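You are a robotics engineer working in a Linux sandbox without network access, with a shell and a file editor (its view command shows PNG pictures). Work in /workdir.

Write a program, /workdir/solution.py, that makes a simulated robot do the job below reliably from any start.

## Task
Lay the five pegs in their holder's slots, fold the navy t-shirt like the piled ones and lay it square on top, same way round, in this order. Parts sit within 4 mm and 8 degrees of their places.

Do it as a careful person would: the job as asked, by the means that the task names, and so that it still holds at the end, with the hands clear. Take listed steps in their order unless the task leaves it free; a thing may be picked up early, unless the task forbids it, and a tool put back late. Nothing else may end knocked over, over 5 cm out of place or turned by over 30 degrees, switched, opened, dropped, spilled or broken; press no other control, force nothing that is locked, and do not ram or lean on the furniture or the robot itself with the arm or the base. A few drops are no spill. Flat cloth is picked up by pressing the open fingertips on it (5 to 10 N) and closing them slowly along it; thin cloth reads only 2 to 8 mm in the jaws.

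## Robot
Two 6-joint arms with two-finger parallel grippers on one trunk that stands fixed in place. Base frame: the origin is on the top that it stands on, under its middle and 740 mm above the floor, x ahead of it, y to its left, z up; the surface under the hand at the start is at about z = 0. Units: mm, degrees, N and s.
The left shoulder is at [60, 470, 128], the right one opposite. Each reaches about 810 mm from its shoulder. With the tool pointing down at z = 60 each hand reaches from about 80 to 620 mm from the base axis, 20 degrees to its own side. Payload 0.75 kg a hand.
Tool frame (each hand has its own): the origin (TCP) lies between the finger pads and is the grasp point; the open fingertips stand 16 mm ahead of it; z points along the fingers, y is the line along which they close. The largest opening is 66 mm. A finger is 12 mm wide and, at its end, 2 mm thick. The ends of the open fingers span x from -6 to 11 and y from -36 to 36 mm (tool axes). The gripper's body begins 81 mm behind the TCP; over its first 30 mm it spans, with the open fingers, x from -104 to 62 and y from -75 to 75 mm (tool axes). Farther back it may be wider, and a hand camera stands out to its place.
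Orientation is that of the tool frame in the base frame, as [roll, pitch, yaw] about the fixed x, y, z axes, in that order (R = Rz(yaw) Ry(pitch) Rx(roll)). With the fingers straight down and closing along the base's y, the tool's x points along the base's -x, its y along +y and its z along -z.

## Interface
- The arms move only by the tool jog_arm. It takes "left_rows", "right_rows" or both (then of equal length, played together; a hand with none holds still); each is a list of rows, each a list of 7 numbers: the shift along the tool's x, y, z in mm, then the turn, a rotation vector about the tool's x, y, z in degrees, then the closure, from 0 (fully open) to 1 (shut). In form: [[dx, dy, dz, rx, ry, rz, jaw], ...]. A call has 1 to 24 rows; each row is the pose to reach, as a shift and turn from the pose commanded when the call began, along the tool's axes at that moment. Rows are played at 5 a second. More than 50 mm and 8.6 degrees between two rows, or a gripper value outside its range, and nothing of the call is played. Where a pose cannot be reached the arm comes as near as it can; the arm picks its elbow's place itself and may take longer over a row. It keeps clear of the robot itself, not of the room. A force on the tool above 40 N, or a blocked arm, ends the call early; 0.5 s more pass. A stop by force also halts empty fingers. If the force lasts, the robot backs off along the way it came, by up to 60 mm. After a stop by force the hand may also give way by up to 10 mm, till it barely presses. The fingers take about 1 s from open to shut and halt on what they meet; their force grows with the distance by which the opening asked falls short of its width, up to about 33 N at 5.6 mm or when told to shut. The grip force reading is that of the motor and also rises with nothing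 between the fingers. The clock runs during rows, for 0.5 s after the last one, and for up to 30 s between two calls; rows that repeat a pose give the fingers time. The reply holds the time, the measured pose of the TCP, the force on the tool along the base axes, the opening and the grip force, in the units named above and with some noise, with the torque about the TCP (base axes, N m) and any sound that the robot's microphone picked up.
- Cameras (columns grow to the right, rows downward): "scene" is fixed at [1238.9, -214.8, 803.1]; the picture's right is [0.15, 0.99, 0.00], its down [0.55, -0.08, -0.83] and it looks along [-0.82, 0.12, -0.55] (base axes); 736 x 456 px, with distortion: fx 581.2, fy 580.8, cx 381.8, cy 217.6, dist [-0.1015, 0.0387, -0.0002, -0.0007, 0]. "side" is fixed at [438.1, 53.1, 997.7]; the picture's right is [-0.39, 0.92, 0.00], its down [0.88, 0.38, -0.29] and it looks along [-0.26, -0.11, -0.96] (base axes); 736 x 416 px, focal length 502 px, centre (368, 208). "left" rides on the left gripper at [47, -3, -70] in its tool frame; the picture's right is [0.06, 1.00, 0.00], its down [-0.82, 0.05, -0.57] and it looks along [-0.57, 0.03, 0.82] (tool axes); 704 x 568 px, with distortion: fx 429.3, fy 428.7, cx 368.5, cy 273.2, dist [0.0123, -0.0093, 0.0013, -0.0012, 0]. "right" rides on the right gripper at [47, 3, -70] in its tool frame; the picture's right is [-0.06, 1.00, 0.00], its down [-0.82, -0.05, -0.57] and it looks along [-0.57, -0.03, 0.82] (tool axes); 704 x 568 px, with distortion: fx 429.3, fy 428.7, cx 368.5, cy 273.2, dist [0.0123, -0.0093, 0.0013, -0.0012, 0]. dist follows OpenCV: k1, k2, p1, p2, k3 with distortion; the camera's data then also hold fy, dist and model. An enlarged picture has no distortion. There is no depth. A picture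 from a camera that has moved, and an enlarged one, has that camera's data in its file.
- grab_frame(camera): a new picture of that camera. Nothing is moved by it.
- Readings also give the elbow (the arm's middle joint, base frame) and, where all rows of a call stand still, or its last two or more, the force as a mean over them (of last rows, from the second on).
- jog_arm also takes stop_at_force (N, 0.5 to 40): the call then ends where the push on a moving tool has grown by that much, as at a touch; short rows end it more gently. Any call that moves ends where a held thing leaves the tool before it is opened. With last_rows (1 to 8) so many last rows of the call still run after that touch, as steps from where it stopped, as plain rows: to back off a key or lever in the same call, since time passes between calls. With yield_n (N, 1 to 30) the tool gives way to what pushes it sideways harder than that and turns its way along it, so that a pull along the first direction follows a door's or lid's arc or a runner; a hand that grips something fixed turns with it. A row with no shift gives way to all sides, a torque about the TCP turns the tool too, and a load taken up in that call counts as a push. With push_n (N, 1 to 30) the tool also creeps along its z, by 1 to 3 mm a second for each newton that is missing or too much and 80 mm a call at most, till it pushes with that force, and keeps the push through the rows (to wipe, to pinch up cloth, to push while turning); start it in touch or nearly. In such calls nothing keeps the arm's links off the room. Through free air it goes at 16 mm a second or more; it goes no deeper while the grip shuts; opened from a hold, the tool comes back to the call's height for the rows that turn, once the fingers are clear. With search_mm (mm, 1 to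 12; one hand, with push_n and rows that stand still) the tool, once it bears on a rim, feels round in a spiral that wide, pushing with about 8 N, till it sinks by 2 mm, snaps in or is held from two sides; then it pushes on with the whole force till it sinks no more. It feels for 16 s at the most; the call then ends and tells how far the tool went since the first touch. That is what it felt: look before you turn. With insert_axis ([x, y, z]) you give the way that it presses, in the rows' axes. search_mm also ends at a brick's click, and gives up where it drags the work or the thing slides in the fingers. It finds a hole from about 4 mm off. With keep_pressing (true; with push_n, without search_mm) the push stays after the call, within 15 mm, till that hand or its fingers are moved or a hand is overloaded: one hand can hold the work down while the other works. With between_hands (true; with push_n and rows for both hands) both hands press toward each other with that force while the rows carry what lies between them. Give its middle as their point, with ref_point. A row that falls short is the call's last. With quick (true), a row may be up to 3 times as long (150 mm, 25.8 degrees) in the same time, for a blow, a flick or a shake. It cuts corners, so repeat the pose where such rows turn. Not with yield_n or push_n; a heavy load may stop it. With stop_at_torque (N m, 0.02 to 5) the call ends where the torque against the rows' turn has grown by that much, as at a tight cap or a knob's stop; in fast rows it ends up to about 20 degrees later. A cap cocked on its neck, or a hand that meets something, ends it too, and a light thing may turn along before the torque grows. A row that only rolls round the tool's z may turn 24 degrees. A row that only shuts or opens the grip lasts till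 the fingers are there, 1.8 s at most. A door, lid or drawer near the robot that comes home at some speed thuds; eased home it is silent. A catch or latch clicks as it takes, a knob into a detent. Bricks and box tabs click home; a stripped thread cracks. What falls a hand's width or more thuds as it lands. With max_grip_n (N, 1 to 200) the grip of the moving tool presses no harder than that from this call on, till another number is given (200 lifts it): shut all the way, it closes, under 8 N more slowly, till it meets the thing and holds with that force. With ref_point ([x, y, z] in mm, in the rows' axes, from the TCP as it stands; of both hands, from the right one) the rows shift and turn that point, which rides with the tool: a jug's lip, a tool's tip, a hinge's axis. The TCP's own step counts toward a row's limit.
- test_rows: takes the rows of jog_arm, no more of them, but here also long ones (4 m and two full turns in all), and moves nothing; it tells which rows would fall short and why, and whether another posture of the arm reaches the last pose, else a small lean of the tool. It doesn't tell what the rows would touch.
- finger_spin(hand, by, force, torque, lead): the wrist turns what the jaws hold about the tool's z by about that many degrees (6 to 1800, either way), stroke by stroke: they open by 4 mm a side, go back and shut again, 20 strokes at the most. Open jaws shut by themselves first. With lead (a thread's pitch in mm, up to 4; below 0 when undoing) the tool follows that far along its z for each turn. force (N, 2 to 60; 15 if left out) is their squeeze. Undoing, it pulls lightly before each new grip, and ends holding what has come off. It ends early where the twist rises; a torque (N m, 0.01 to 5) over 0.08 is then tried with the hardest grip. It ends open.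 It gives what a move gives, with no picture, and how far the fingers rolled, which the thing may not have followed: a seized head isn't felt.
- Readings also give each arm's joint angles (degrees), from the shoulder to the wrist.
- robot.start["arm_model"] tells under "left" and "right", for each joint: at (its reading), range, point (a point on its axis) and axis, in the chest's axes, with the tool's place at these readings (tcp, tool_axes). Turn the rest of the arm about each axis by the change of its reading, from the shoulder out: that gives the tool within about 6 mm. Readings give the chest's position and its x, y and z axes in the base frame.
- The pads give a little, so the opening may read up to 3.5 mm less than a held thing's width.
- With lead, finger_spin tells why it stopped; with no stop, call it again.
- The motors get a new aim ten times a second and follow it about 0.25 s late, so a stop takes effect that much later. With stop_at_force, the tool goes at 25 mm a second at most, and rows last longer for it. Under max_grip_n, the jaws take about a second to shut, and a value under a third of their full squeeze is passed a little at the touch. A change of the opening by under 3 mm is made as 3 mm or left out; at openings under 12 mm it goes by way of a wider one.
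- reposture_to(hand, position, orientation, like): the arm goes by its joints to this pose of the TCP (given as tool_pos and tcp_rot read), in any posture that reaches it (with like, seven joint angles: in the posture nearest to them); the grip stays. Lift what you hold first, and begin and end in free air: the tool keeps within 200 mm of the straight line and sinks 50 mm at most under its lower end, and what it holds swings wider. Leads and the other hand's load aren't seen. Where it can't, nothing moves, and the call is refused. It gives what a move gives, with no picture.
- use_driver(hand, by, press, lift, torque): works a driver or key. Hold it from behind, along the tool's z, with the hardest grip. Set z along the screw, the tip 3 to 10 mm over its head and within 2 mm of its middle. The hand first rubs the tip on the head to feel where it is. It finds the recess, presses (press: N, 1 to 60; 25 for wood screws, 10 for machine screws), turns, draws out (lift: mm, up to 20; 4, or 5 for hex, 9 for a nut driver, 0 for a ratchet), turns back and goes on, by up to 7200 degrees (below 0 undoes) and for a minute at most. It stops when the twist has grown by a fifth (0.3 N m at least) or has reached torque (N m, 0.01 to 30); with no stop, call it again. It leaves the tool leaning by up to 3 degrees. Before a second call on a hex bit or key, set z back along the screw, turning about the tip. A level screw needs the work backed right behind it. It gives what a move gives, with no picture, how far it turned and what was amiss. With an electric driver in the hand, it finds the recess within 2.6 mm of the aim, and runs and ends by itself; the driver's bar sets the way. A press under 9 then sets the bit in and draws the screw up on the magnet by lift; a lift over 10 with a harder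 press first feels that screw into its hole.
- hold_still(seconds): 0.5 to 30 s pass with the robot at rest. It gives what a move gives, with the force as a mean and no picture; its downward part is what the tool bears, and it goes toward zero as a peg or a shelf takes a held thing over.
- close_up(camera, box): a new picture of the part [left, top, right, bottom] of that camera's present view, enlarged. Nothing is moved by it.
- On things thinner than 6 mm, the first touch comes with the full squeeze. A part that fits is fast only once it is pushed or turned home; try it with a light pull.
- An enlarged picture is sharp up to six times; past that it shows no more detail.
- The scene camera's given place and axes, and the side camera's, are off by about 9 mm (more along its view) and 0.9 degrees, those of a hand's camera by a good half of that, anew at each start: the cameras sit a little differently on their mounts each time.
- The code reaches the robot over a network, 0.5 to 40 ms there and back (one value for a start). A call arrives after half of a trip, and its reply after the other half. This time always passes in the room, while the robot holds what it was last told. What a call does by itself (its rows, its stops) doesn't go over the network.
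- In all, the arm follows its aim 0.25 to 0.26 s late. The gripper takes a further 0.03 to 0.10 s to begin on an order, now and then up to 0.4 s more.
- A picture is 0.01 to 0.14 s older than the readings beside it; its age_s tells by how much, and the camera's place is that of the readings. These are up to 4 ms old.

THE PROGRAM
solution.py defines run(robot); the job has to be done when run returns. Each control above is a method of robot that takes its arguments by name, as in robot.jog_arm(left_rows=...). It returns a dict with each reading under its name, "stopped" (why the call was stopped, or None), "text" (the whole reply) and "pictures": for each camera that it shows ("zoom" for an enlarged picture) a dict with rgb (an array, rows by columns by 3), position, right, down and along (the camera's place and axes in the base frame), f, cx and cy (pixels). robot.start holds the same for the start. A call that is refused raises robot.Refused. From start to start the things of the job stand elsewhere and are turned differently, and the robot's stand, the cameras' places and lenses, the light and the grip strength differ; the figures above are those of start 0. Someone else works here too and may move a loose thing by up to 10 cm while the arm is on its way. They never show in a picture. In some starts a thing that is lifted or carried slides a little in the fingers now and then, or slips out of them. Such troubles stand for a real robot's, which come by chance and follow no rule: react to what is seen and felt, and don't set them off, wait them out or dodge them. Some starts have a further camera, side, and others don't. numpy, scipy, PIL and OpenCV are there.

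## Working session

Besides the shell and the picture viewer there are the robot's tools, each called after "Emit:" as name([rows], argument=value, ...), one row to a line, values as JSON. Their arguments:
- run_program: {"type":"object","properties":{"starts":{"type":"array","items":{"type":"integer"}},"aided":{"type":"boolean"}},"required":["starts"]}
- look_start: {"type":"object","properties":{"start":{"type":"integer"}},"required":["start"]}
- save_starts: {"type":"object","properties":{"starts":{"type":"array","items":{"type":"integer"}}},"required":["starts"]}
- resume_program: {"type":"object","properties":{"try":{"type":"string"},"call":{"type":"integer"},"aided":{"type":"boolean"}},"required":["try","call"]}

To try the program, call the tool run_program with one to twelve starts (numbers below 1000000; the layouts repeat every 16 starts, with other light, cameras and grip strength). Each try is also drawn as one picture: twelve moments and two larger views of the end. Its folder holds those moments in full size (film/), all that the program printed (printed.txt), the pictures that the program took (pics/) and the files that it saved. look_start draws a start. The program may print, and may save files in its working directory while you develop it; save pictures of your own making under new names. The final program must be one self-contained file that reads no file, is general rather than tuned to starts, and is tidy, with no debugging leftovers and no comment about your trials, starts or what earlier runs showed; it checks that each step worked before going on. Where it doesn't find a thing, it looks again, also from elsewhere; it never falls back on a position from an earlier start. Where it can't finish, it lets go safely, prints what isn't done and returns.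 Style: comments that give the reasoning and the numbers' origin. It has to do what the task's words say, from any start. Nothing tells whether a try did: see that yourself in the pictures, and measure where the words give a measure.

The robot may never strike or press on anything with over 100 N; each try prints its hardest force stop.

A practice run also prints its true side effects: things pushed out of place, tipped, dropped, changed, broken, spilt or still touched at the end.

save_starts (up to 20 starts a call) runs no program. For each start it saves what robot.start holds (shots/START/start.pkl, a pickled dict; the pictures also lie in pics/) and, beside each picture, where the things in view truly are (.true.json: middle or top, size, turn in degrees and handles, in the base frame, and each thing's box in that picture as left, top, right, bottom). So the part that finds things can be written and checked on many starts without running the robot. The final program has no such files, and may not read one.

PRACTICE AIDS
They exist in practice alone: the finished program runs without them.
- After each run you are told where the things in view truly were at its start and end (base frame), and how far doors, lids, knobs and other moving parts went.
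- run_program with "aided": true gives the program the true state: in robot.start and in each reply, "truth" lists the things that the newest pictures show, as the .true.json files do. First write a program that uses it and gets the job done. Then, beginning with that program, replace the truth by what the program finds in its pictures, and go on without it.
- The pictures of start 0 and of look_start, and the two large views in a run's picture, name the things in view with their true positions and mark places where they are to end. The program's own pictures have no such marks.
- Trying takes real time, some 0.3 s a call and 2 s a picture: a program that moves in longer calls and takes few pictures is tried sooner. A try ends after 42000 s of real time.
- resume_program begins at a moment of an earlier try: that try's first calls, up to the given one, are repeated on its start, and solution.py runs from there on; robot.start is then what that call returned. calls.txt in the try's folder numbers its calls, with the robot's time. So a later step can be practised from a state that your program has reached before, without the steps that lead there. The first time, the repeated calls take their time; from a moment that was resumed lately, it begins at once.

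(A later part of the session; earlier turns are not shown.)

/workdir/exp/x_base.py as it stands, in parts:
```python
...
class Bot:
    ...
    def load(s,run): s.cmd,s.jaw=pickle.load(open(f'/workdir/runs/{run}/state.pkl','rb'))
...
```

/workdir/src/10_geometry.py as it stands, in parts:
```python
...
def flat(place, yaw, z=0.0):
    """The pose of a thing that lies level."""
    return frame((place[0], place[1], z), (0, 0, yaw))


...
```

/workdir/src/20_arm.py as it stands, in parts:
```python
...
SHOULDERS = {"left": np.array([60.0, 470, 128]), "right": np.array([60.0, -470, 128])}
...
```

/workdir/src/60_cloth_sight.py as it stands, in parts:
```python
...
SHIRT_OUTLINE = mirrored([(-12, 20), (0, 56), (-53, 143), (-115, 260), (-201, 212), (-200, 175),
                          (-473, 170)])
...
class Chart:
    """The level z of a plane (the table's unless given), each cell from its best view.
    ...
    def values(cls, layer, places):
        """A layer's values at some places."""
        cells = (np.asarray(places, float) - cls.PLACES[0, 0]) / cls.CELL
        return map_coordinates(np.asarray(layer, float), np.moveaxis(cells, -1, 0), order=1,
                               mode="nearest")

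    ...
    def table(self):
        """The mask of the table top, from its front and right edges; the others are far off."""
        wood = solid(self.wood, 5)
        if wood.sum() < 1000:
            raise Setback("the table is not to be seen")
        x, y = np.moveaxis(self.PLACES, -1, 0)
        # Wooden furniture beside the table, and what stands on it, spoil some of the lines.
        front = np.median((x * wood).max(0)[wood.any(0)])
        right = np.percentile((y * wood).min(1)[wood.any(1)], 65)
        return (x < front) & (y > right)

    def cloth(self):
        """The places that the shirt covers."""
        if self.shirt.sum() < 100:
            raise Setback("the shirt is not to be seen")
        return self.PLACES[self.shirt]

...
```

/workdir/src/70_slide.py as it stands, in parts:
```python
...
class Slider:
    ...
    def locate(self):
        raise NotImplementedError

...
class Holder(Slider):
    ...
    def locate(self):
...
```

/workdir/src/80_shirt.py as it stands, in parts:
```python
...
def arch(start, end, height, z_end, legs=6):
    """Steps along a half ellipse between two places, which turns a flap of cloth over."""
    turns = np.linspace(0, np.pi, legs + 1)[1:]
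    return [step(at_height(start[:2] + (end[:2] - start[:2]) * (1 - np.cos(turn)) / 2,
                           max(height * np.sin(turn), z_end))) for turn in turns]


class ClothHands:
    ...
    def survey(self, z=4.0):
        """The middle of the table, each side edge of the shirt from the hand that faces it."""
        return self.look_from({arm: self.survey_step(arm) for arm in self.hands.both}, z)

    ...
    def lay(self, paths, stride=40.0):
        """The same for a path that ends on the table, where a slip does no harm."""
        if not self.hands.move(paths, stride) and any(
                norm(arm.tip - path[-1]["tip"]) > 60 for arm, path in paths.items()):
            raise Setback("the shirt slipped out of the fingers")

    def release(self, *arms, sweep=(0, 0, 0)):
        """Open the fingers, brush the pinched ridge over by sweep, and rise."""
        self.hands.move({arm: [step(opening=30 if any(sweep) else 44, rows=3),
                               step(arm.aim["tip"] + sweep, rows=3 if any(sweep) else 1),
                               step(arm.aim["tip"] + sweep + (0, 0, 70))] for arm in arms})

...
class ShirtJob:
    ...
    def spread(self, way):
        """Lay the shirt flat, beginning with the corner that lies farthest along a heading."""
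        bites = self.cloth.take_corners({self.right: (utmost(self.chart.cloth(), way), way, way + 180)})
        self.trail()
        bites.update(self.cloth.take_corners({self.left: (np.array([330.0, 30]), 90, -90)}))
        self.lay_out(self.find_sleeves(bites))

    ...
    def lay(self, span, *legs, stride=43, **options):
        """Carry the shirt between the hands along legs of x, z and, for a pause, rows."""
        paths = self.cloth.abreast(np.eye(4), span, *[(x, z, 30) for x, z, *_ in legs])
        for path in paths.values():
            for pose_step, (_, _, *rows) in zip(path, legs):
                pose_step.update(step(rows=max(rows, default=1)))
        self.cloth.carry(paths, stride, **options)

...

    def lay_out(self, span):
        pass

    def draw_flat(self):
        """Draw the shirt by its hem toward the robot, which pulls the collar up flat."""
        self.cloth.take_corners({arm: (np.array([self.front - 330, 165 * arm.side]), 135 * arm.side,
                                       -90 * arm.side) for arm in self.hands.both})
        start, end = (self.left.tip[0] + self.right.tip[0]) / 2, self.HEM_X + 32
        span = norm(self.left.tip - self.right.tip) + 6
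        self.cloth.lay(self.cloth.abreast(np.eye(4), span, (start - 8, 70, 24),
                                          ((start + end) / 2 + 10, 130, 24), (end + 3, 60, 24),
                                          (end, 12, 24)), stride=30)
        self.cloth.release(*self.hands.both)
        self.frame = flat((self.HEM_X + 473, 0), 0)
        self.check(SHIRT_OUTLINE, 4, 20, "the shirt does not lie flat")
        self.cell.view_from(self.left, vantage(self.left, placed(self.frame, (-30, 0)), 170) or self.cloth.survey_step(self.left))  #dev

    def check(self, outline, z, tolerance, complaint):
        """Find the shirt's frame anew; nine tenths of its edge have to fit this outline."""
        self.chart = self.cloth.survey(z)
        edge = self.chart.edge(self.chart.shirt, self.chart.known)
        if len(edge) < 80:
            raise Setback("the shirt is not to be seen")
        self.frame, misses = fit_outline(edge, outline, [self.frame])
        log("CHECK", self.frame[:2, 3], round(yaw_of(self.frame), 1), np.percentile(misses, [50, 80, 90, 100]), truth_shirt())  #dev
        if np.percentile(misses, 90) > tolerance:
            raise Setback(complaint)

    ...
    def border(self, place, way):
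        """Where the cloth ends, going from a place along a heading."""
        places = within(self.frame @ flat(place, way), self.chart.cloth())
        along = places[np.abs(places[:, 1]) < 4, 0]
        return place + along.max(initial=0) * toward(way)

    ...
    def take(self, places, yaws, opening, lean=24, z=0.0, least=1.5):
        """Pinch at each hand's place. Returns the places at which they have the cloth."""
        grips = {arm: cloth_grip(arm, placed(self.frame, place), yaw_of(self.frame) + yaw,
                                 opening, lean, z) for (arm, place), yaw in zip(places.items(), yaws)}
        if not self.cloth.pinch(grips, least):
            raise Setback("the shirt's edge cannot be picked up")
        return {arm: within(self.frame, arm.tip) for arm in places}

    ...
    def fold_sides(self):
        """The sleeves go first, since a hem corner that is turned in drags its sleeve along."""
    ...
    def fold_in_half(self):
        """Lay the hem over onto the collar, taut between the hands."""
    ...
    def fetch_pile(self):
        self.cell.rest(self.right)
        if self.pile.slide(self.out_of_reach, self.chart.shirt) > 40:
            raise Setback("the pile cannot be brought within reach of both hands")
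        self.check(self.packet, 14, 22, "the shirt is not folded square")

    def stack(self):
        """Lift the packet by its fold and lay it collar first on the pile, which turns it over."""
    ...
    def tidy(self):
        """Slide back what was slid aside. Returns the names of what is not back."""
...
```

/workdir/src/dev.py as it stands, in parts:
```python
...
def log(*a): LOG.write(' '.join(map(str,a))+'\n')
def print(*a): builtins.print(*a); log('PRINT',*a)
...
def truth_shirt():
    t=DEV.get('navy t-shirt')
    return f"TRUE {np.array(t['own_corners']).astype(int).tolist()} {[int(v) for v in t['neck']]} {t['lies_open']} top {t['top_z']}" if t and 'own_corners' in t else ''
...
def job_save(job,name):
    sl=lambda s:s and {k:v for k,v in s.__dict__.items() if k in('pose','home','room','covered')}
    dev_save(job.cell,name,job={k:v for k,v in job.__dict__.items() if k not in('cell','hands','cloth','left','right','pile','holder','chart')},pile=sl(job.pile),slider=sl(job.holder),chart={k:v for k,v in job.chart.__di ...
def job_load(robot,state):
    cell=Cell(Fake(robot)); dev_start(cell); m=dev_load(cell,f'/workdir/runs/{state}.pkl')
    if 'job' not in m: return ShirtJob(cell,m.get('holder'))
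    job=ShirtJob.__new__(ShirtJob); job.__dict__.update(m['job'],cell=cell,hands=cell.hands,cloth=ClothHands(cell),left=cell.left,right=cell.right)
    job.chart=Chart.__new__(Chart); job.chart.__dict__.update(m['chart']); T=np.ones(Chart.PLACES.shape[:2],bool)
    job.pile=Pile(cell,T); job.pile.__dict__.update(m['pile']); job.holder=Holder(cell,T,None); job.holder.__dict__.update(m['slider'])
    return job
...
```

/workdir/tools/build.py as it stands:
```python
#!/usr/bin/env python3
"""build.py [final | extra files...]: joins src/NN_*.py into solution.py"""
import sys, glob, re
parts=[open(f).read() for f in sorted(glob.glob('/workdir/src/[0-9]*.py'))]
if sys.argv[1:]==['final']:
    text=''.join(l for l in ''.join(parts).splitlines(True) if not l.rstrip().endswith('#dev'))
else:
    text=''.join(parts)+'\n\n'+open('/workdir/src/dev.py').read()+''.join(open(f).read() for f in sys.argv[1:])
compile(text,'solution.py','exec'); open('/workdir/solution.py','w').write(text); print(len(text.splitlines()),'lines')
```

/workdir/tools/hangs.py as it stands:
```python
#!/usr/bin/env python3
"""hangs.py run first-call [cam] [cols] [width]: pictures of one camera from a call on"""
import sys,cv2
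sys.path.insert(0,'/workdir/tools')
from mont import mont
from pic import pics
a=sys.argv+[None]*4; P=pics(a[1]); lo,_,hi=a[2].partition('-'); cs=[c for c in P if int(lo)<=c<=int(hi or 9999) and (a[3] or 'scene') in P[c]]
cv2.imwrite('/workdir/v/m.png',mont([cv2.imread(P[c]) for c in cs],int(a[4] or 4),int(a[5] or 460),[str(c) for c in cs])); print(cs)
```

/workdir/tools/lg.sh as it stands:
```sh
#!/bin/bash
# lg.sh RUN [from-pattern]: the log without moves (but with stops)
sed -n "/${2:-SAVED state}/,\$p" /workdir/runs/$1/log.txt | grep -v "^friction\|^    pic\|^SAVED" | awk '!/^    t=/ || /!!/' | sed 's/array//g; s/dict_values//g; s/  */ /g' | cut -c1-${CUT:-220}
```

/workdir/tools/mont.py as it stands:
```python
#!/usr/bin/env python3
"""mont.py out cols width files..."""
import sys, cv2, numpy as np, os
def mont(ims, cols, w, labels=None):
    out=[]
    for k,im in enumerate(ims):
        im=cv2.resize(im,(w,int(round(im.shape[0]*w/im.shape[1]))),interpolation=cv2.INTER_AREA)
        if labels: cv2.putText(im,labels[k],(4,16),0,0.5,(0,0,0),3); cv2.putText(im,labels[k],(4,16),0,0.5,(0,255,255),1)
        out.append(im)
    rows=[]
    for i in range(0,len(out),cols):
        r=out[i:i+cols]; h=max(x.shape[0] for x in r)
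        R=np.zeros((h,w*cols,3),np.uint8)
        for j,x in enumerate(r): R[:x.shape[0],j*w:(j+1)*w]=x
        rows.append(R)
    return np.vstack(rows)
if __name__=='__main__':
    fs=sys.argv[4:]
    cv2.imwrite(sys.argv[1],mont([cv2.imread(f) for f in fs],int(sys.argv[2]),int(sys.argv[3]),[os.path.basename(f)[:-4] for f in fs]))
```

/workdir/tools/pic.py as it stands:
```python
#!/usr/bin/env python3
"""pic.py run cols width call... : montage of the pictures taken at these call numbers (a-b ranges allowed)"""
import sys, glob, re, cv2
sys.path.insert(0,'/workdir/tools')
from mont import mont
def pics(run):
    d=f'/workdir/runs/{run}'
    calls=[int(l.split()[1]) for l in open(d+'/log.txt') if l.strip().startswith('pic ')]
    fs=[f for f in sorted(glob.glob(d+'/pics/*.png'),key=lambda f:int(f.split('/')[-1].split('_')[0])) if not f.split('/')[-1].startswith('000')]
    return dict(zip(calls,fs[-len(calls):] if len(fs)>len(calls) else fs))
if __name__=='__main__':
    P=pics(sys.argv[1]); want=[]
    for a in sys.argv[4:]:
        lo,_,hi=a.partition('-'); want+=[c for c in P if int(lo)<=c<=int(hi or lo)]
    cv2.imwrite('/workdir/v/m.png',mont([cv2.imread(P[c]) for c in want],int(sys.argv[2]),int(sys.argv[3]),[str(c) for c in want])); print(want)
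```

View /workdir/v/m.png

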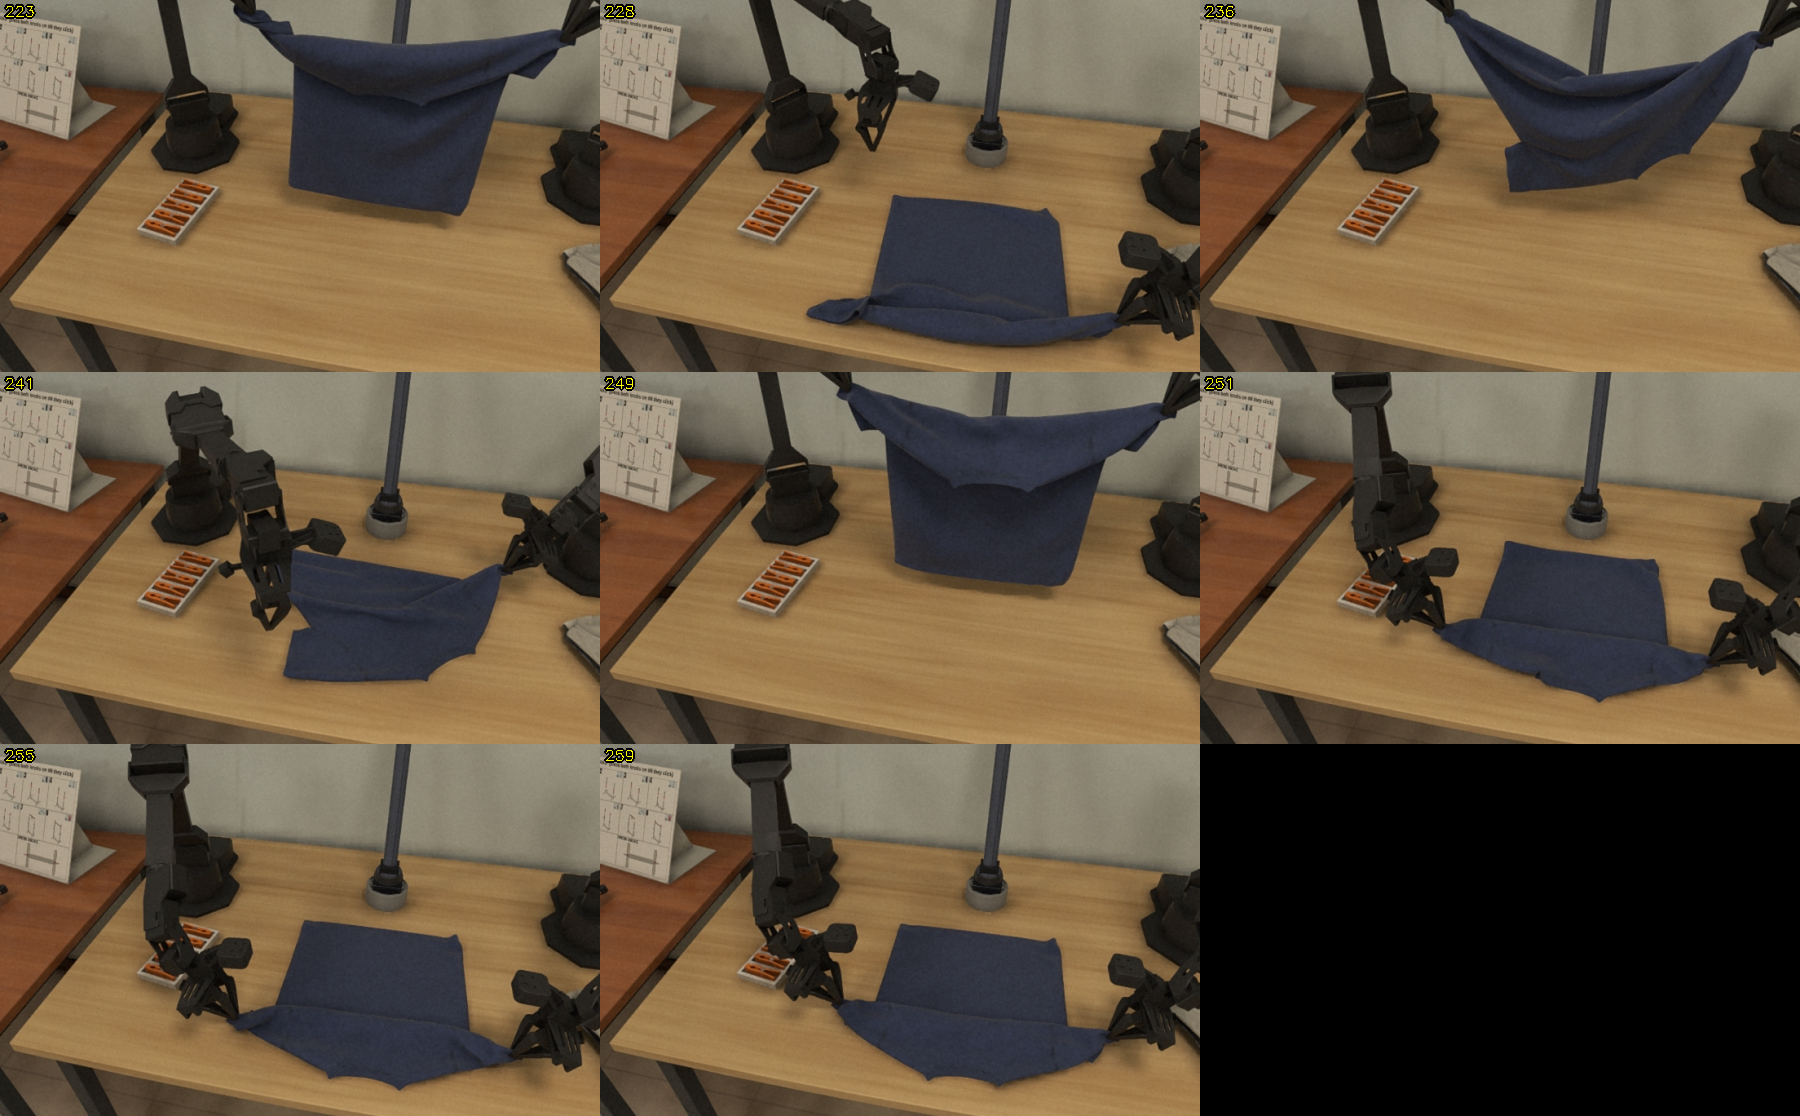

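```bash
cd /workdir
python3 - <<'EOF'
s=open('src/80_shirt.py').read()
a=s.index("    def lay_out(self, span):"); b=s.index("    def check(self")
s=s[:a]+'''    def lay_out(self, span):
        """Lay the shirt away from the robot, hem first, and draw it out by its shoulders.

        The collar hangs 130 mm below the hands. They stop where it touches, or it would be
        tucked under; that leaves a pleat across the chest.
        """
        self.lay(span, (90, 420), (90, 420, 3), (90, 385), (140, 338), (410, 135), (395, 25))
        self.cloth.release(*self.hands.both)
        self.chart, self.frame = self.cloth.survey(), np.eye(4)
        log("LAID", truth_shirt())  #dev
        hem = np.mean([self.border(np.array([250.0, y]), 180)[0] for y in (-100, 100)])
        edges = {arm: self.border(np.array([300.0, 85 * arm.side]), 0) for arm in self.hands.both}
        held = self.take({arm: edge + (-9, 6 * arm.side) for arm, edge in edges.items()},
                         (-90, 90), 36, lean=30)
        log("  hem", hem, edges.values(), held.values())  #dev
        # There the edge lies 455 mm from the hem; 10 more make sure that the body is taut.
        self.cloth.lay({arm: arch(place, place + (hem + 465 - edges[arm][0], 3 * arm.side), 60, 14)
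                        for arm, place in held.items()}, stride=28)
        self.cloth.release(*self.hands.both)
        self.frame = flat((hem + 473, 0), 0)
        self.check(SHIRT_OUTLINE, 4, 20, "the shirt does not lie flat")

'''+s[b:]
open('src/80_shirt.py','w').write(s)
EOF
cat > exp/r.py <<'EOF'
def run(robot):
    job=job_load(robot,'045_start11/square'); c=job.cloth; H=job.hands; L,R=H.both; E=np.eye(4)
    try:
        job.lay_out(480); job_save(job,'spread')
        job.fold_sides(); job_save(job,'sides')
        job.fold_in_half(); job_save(job,'half')
    except Setback as e: print(e); job_save(job,'bad')
EOF
python3 tools/build.py exp/r.py && echo built
```

```text
2249 lines
built
```

Emit:
resume_program(try="045_start11", call=249, aided=true)

```text
start 11: the program ran to its end; ended at 513 s after 62 calls; force stops 0; side effects: none; picture: runs/046_start11/film.png
truly, at the start (base frame, mm): peg holder middle [288.0, -412.0, 8.0], turned -102.0 degrees; line peg middle [442.0, -335.0, 8.0], turned 163.0 degrees; line peg middle [452.0, -61.0, 8.0], turned 118.0 degrees; line peg middle [371.0, -181.0, 8.0], turned 142.0 degrees; line peg middle [470.0, -215.0, 8.0], turned 125.0 degrees; line peg middle [242.0, -109.0, 8.0], turned -26.0 degrees; navy t-shirt middle [326.0, 178.0, 26.0], its own corners (two of the hem, then the upper outer ends) [[375.0, 211.0, 6.0], [359.0, 160.0, 2.0], [310.0, 209.0, 1.0], [356.0, 35.0, 7.0]], the middle of its top edge [294.0, 132.0, 2.0], 20% lying open
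truly, at the end (base frame, mm): peg holder middle [289.0, -412.0, 8.0], turned -99.0 degrees; line peg middle [356.0, -422.0, 14.0], turned -100.0 degrees; line peg middle [221.0, -401.0, 14.0], turned 81.0 degrees; line peg middle [324.0, -416.0, 14.0], turned -99.0 degrees; line peg middle [290.0, -413.0, 14.0], turned 80.0 degrees; line peg middle [257.0, -407.0, 14.0], turned 80.0 degrees; navy t-shirt middle [453.0, 7.0, 13.0], its own corners (two of the hem, then the upper outer ends) [[557.0, -59.0, 22.0], [542.0, 76.0, 28.0], [445.0, 57.0, 19.0], [457.0, -50.0, 15.0]], the middle of its top edge [585.0, 10.0, -16.0], 31% lying open; piled t-shirt middle [343.0, 490.0, 31.0], turned 114.0 degrees
```

```bash
cd /workdir && tools/lg.sh 046_start11 . ; grep -a SAVED runs/046_start11/log.txt; python3 tools/hangs.py 046_start11 250 .png 3 600
```

```text
LAID TRUE [[113, -177, 2], [121, 156, 7], [386, 265, 6], [403, -258, 1]] [475, 3, 2] 0.73 top 27.0
 pinch [('left', 2.8, ([468.7, 87.4, 5.8]), ([ 3.7, -3.6]), 30), ('right', 2.8, ([460. , -86. , 5.7]), ([5., 5.]), 30)]
 hem 122.0 ([([474., 85.]), ([464., -85.])]) ([([468.7, 87.4]), ([460., -86.])])
CHECK [616.1 4.6] 1.3 [ 4. 7.7 10.7 30.8] TRUE [[137, -184, 2], [129, 157, 12], [494, 260, 1], [513, -252, 2]] [586, 12, -27] 0.96 top 22.0
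 cuff [-158. -235.1]
 pinch [('right', 2.3, ([ 461.9, -215.9, 3.6]), ([4.6, 6.8]), 24)]
 cuff [-158. 235.1]
 pinch [('left', 1.8, ([452.6, 218.3, 4.2]), ([ 5.7, -6. ]), 24)]
 hem corners ([([-452.2, 158.6]), ([-440.3, -161.2])]) -474.23163813250187 TRUE [[179, -176, 4], [155, 158, 12], [447, 63, 31], [460, -48, 23]] [588, 10, -24] 0.6 top 44.0
 pinch [('left', 3.3, ([177.6, 142.8, 4.5]), ([ 1.1, -1.7]), 24)]
 pinch [('right', 1.8, ([ 197.5, -152.8, 5.5]), ([2.1, 5.1]), 24)]
CHECK [610.9 8.9] 2.1 [ 7.4 11.5 15. 29.6] TRUE [[135, -85, 18], [141, 53, 16], [447, 63, 31], [459, -49, 24]] [588, 10, -24] 0.56 top 44.0
 pinch [('left', 3.7, ([160.8, 95.5, 4.4]), ([ 4.1, -2.4]), 32), ('right', 6.2, ([ 167.8, -105.4, 5.6]), ([6.6, 8.9]), 32)]
 held ([([-446.6, 103. ]), ([-447.1, -98.1])]) -266.7906080429083
CHECK [585.6 9.1] 2.1 [ 4. 7.4 10.4 17.9] TRUE [[557, -59, 22], [542, 76, 28], [445, 57, 19], [457, -50, 15]] [585, 10, -16] 0.31 top 54.0
SAVED spread after call 265
SAVED sides after call 301
SAVED half after call 311
[253, 254, 255, 263, 264, 265, 281, 282, 283, 299, 300, 301, 309, 310, 311]
```

View /workdir/v/m.png

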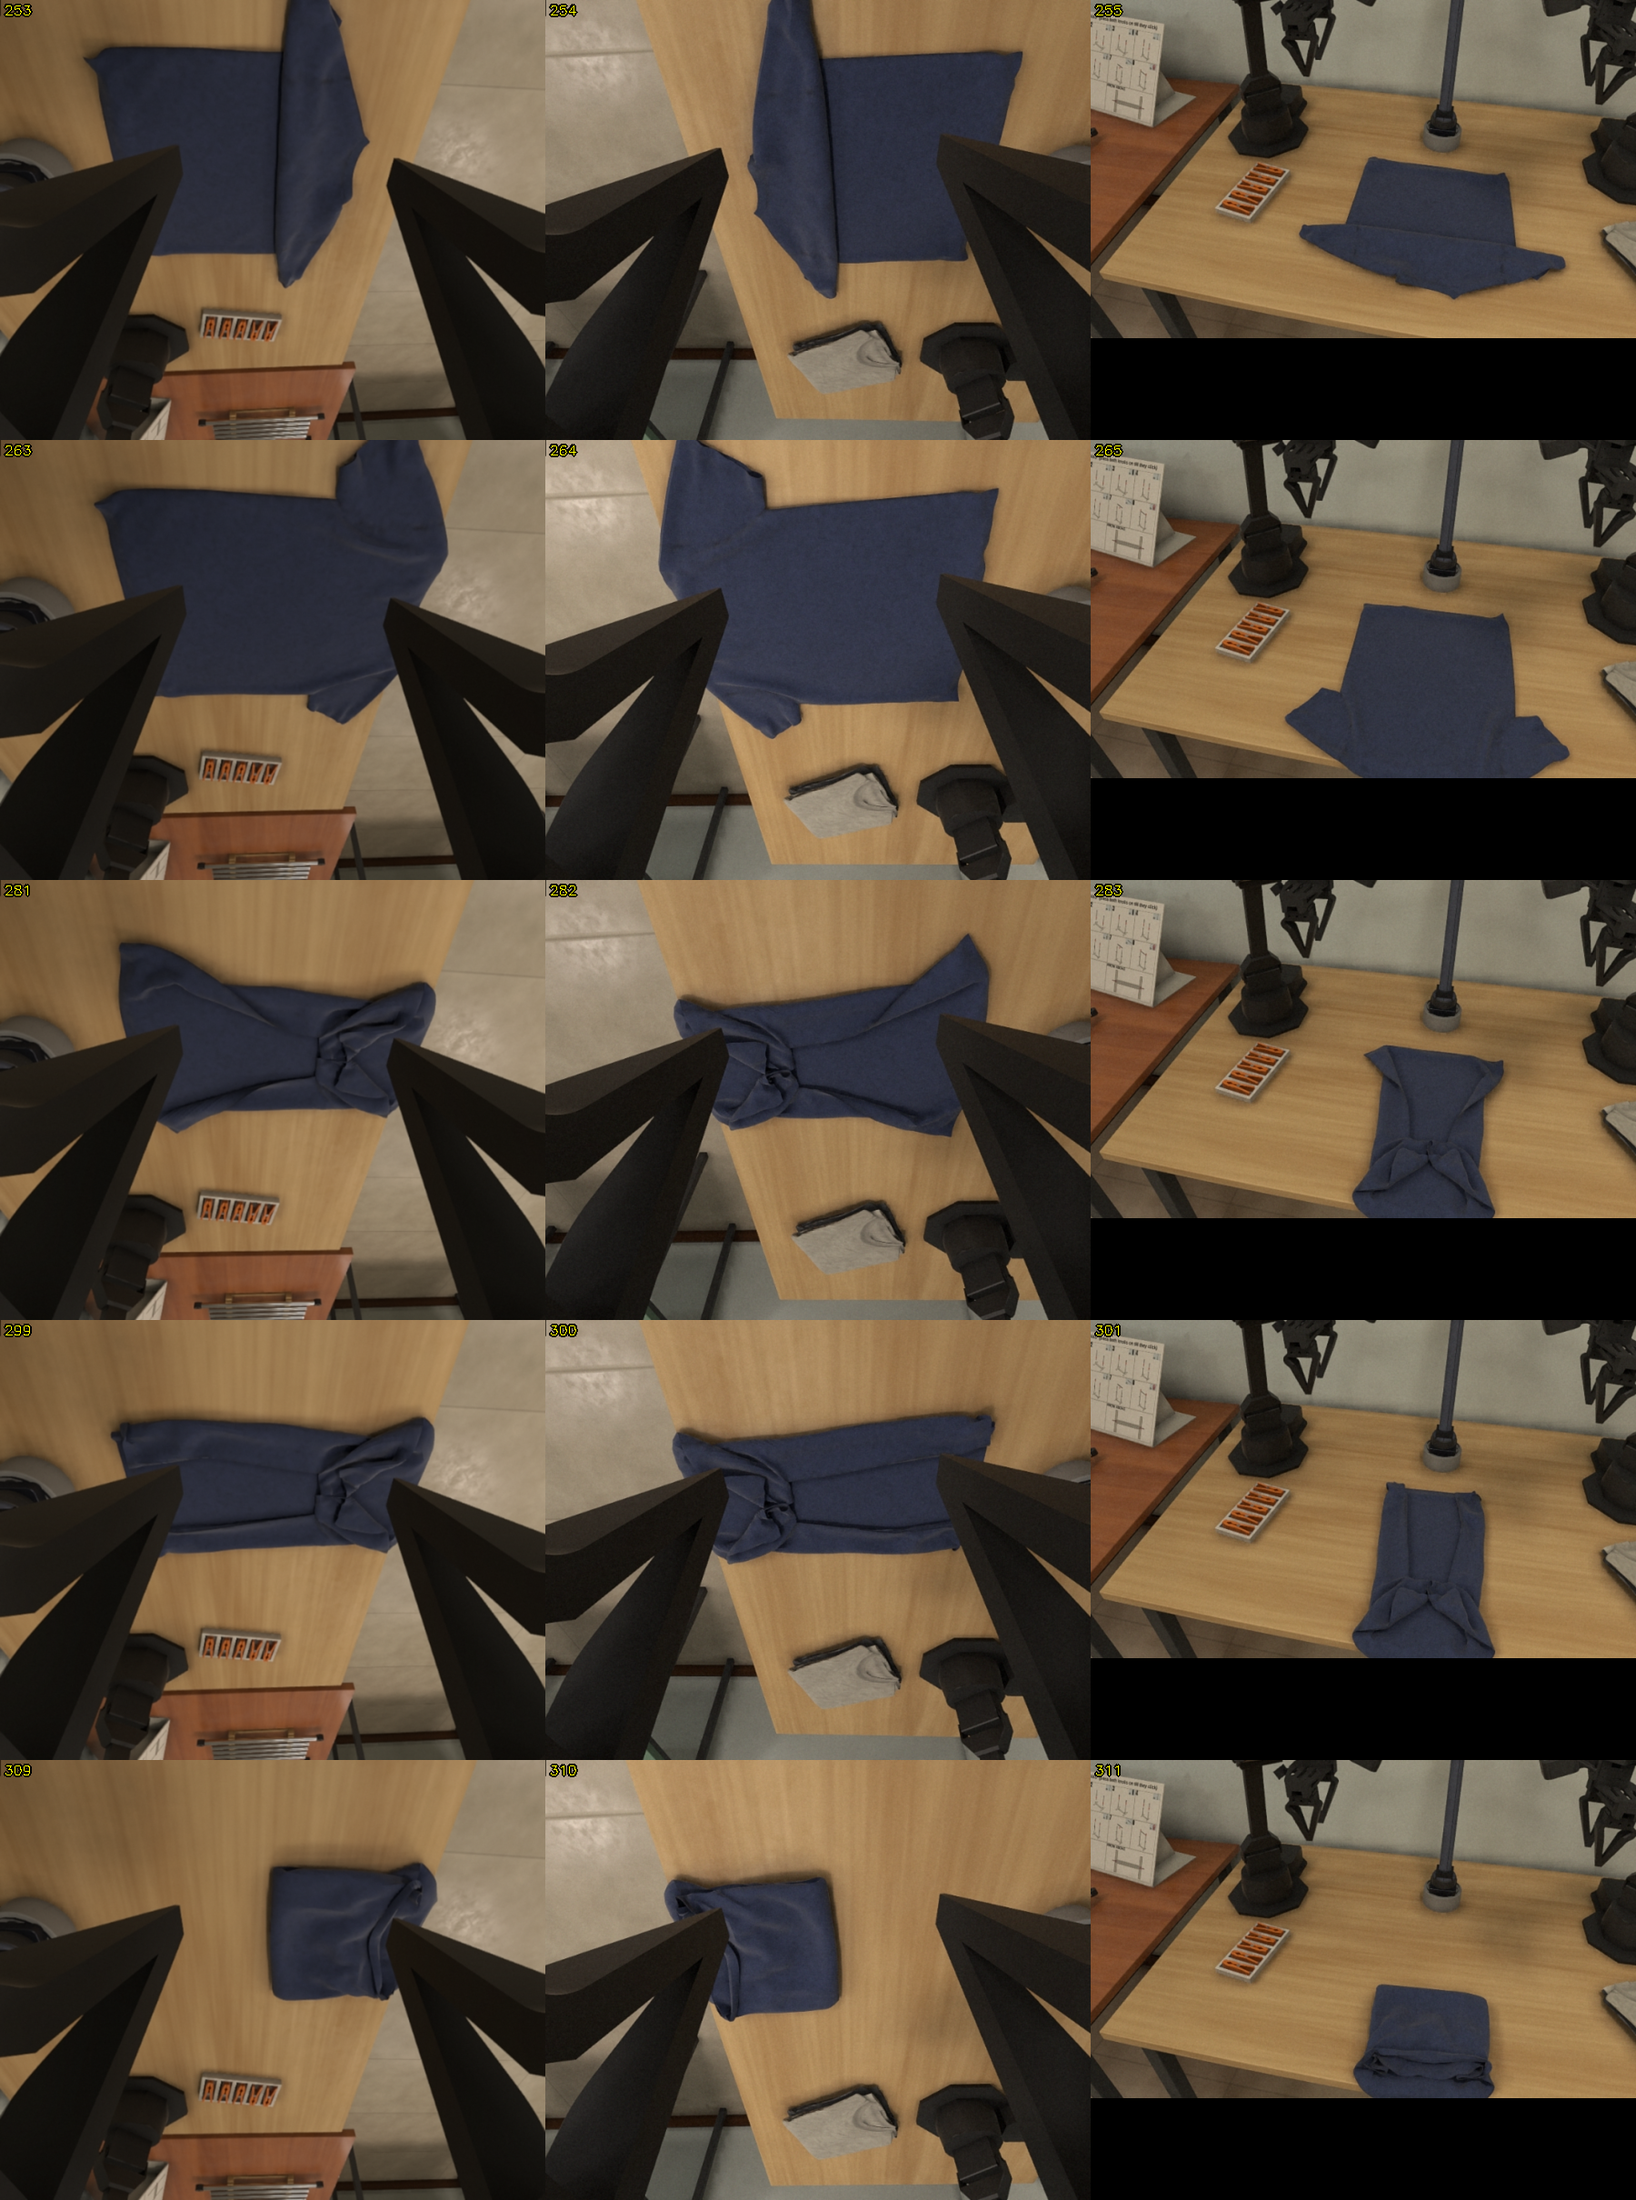

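```bash
cd /workdir
cat > exp/r.py <<'EOF'
def run(robot):
    job=job_load(robot,'046_start11/half'); c=job.cloth; H=job.hands; L,R=H.both; E=np.eye(4)
    try:
        job.fetch_pile(); job_save(job,'fetch')
        job.stack(); job_save(job,'stack')
        print(job.tidy()); job_save(job,'tidy'); job.pile.locate()
    except Setback as e: print(e); job_save(job,'bad')
EOF
python3 tools/build.py exp/r.py && echo built
```

```text
2249 lines
built
```

Emit:
resume_program(try="046_start11", call=311, aided=true)

```text
start 11: the program ran to its end; ended at 523 s after 5 calls; force stops 0; side effects: none; picture: runs/047_start11/film.png
truly, at the start (base frame, mm): peg holder middle [288.0, -412.0, 8.0], turned -102.0 degrees; line peg middle [442.0, -335.0, 8.0], turned 163.0 degrees; line peg middle [452.0, -61.0, 8.0], turned 118.0 degrees; line peg middle [371.0, -181.0, 8.0], turned 142.0 degrees; line peg middle [470.0, -215.0, 8.0], turned 125.0 degrees; line peg middle [242.0, -109.0, 8.0], turned -26.0 degrees; navy t-shirt middle [326.0, 178.0, 26.0], its own corners (two of the hem, then the upper outer ends) [[375.0, 211.0, 6.0], [359.0, 160.0, 2.0], [310.0, 209.0, 1.0], [356.0, 35.0, 7.0]], the middle of its top edge [294.0, 132.0, 2.0], 20% lying open
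truly, at the end (base frame, mm): peg holder middle [289.0, -412.0, 8.0], turned -99.0 degrees; line peg middle [356.0, -422.0, 14.0], turned -100.0 degrees; line peg middle [221.0, -401.0, 14.0], turned 81.0 degrees; line peg middle [324.0, -416.0, 14.0], turned -99.0 degrees; line peg middle [290.0, -413.0, 14.0], turned 80.0 degrees; line peg middle [257.0, -407.0, 14.0], turned 80.0 degrees; navy t-shirt middle [453.0, 7.0, 13.0], its own corners (two of the hem, then the upper outer ends) [[557.0, -59.0, 22.0], [542.0, 76.0, 28.0], [445.0, 57.0, 19.0], [457.0, -50.0, 15.0]], the middle of its top edge [585.0, 10.0, -16.0], 31% lying open; piled t-shirt middle [343.0, 490.0, 31.0], turned 114.0 degrees; piled t-shirt middle [331.0, 491.0, 10.0], turned 111.0 degrees
the pile cannot be brought within reach of both hands
```

```bash
cd /workdir && tools/lg.sh 047_start11 . ; grep -a SAVED runs/047_start11/log.txt; python3 tools/hangs.py 047_start11 312 .png 4 450
```

```text
 pile [666.3 410.9] -92.0 [ 5. 61.6 94.1]
 slide pile [666.3 410.9] -92.0 382 TRUE (343,490,24) (331,491,21)
PRINT the pile cannot be brought within reach of both hands
SAVED bad after call 316
[314, 316]
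```

View /workdir/v/m.png

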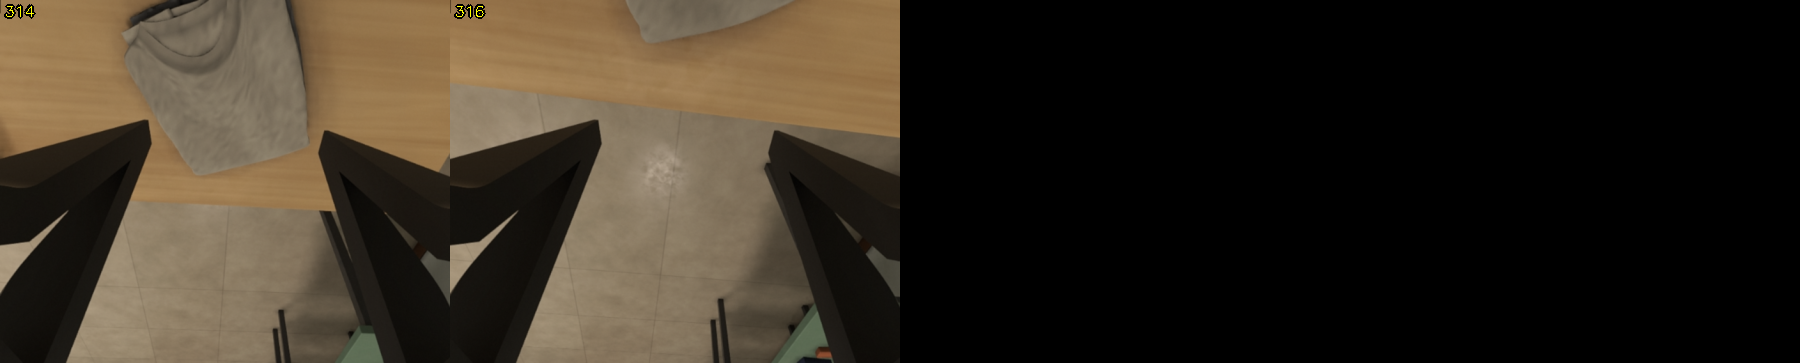

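```bash
cd /workdir && python3 - <<'EOF'
s=open('src/dev.py').read()
s=s.replace("T=np.ones(Chart.PLACES.shape[:2],bool)","T=(Chart.PLACES[...,0]<job.front)&(Chart.PLACES[...,1]>-525)")
open('src/dev.py','w').write(s)
s=open('src/60_cloth_sight.py').read()
s=s.replace("""        return (x < front) & (y > right)
""","""        # Beyond the right arm's foot, what looks like this table may be the next one.
        return (x < front) & (y > max(right, SHOULDERS["right"][1] - 55))
""")
open('src/60_cloth_sight.py','w').write(s)
EOF
python3 tools/build.py exp/r.py && echo built
```

```text
2250 lines
built
```

Emit:
resume_program(try="046_start11", call=311, aided=true)

```text
start 11: the program ran to its end; ended at 575 s after 34 calls; force stops 0; side effects: ft pile was pushed out of place; ft tee is still touched; picture: runs/048_start11/film.png
truly, at the start (base frame, mm): peg holder middle [288.0, -412.0, 8.0], turned -102.0 degrees; line peg middle [442.0, -335.0, 8.0], turned 163.0 degrees; line peg middle [452.0, -61.0, 8.0], turned 118.0 degrees; line peg middle [371.0, -181.0, 8.0], turned 142.0 degrees; line peg middle [470.0, -215.0, 8.0], turned 125.0 degrees; line peg middle [242.0, -109.0, 8.0], turned -26.0 degrees; navy t-shirt middle [326.0, 178.0, 26.0], its own corners (two of the hem, then the upper outer ends) [[375.0, 211.0, 6.0], [359.0, 160.0, 2.0], [310.0, 209.0, 1.0], [356.0, 35.0, 7.0]], the middle of its top edge [294.0, 132.0, 2.0], 20% lying open
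truly, at the end (base frame, mm): peg holder middle [289.0, -412.0, 8.0], turned -99.0 degrees; line peg middle [356.0, -422.0, 14.0], turned -100.0 degrees; line peg middle [221.0, -401.0, 14.0], turned 81.0 degrees; line peg middle [324.0, -416.0, 14.0], turned -99.0 degrees; line peg middle [290.0, -413.0, 14.0], turned 80.0 degrees; line peg middle [257.0, -407.0, 14.0], turned 80.0 degrees; navy t-shirt middle [451.0, 6.0, 13.0], its own corners (two of the hem, then the upper outer ends) [[551.0, -68.0, 19.0], [537.0, 83.0, 27.0], [443.0, 57.0, 20.0], [454.0, -50.0, 16.0]], the middle of its top edge [586.0, 7.0, -11.0], 30% lying open; piled t-shirt middle [347.0, 292.0, 31.0], turned 80.0 degrees; piled t-shirt middle [339.0, 309.0, 10.0], turned 76.0 degrees
the shirt's edge cannot be picked up
```

```bash
cd /workdir && tools/lg.sh 048_start11 . ; grep -a SAVED runs/048_start11/log.txt; python3 tools/hangs.py 048_start11 312 .png 4 450
```

```text
 pile [352.1 489.2] 21.3 [1.1 2.5 4.3]
 slide pile [352.1 489.2] 21.3 315 TRUE (343,490,24) (331,491,21)
 stroke 3 [350.5 311.6] -22
 pile [359.8 322.6] -16.7 [1.3 2.6 4.4]
 slide pile [359.8 322.6] -16.7 25 TRUE (350,322,-14) (343,337,-17)
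 stroke 3 [351.7 295.8] -17
 pile [356.2 293. ] -14.0 [1.1 2.4 4. ]
 slide pile [356.2 293. ] -14.0 5 TRUE (347,292,-10) (339,309,-14)
CHECK [585.5 9.4] 2.2 [ 3.6 7.6 9.8 18.2] TRUE [[557, -59, 22], [542, 76, 28], [445, 57, 19], [457, -50, 15]] [585, 10, -16] 0.31 top 54.0
 t=559.9 w=67 #333 n=6 l tip=[356.3 107.8 2. ] miss=[-2. -3.9 -8. ] F=[-1.1 1.9 0.4] w=15.0 !! stopped in row 6 (left hand): the held thing left the tool; the commanded pose is now the measured one ['stopped in row 6 (le
 t=559.9 w=67 #333 n=6 r tip=[372.3 -99.6 5.3] miss=[ 5. 4.9 -4.7] F=[-0.2 -0.5 3.4] w=16.9 !! stopped in row 6 (left hand): the held thing left the tool; the commanded pose is now the measured one ['stopped in row 6 (le
 pinch [('left', 2.8, ([357.9, 106.1, 4.2]), ([-0.4, -5.6]), 20), ('right', 7.5, ([375.9, -97.5, 13.3]), ([8.7, 7. ]), 20)]
 pinch [('left', 2.8, ([363.8, 105. , 12.6]), ([ 5.5, -6.7]), 20)]
 pinch [('left', 1.8, ([360.9, 106.5, 3.6]), ([ 2.6, -5.2]), 20)]
PRINT the shirt's edge cannot be picked up
SAVED fetch after call 330
SAVED bad after call 345
[314, 320, 326, 328, 329, 330]
```

View /workdir/v/m.png

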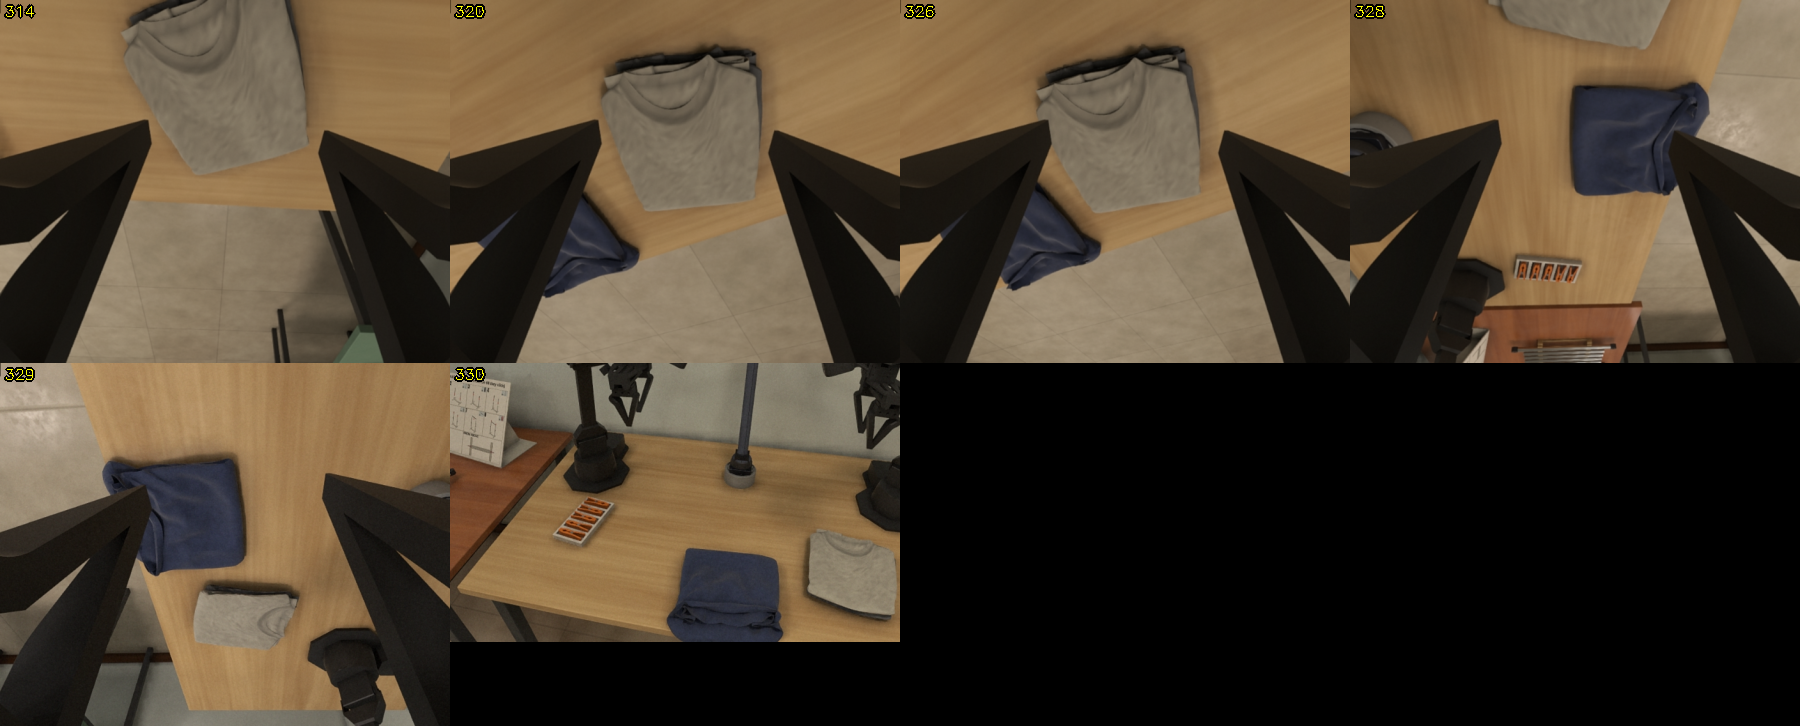

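```bash
cd /workdir && ls runs/046_start11/*.jpg && cat > tools/crop.py <<'EOF'
#!/usr/bin/env python3
"""crop.py cols width x0 x1 y0 y1 charts... : crops of chart jpgs (mm)"""
import sys,cv2,os
sys.path.insert(0,'/workdir/tools')
from mont import mont
cols,w,x0,x1,y0,y1=map(int,sys.argv[1:7]); fs=sys.argv[7:]
ims=[cv2.resize(cv2.imread(f)[(x0-30)//2:(x1-30)//2,(y0+640)//2:(y1+640)//2],None,fx=3,fy=3,interpolation=cv2.INTER_CUBIC) for f in fs]
cv2.imwrite('/workdir/v/m.png',mont(ims,cols,w,[f.split('/')[-2][:3]+f.split('/')[-2][9:]+' '+os.path.basename(f)[6:-4] for f in fs]))
EOF
python3 tools/crop.py 4 450 80 650 -200 200 runs/046_start11/chart_281* runs/046_start11/chart_283* runs/046_start11/chart_301* runs/046_start11/chart_311* runs/037_start0/chart_269* runs/037_start0/chart_279* 2>&1 | tail -1; ls runs/037_start0/*.jpg; python3 - <<'EOF'
import json,glob
d=json.load(open(glob.glob('/workdir/shots/0/pics/*scene.true.json')[0]))
for t in (d if isinstance(d,list) else d.get('things',d)):
    if 'shirt' in str(t): print(t)
EOF
```

```text
runs/046_start11/chart_255_01.jpg
runs/046_start11/chart_265_02.jpg
runs/046_start11/chart_283_03.jpg
runs/046_start11/chart_301_04.jpg
runs/046_start11/chart_311_05.jpg
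TypeError: 'NoneType' object is not subscriptable
runs/037_start0/chart_225_01.jpg
runs/037_start0/chart_229_02.jpg
runs/037_start0/chart_231_03.jpg
runs/037_start0/chart_235_04.jpg
runs/037_start0/chart_252_05.jpg
runs/037_start0/chart_269_06.jpg
runs/037_start0/chart_279_07.jpg
runs/037_start0/chart_282_08.jpg
runs/037_start0/chart_288_09.jpg
runs/037_start0/chart_294_10.jpg
{'name': 'navy t-shirt', 'centre': [371.0, 252.0, 26.0], 'corners': [[375.0, 103.0, 8.0], [497.0, 278.0, 5.0], [372.0, 386.0, 30.0], [254.0, 224.0, 3.0]], 'top_z': 80.0, 'own_corners': [[427.0, 272.0, 6.0], [398.0, 227.0, 2.0], [363.0, 286.0, 1.0], [363.0, 106.0, 7.0]], 'lies_open': 0.2, 'neck': [329.0, 216.0, 2.0], 'box': [473, 252, 603, 337]}
```

```bash
cd /workdir && python3 tools/crop.py 3 600 80 650 -200 200 runs/046_start11/chart_283* runs/046_start11/chart_301* runs/046_start11/chart_311* runs/037_start0/chart_252* runs/037_start0/chart_269* runs/037_start0/chart_279*; python3 - <<'EOF'
import json,glob
for s in (0,3,11):
  d=json.load(open(glob.glob(f'/workdir/shots/{s}/pics/*scene.true.json')[0]))
  for t in (d if isinstance(d,list) else d.get('things',d)):
    if 'piled' in str(t): print(t)
EOF
```

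```text
{'name': 'piled t-shirt', 'centre': [309.0, 539.0, 31.0], 'size': [215.0, 244.0, 21.0], 'yaw': 83.0, 'tilt': 0, 'foot_top_z': [21.0, 41.0], 'box': [520, 111, 613, 184]}
```

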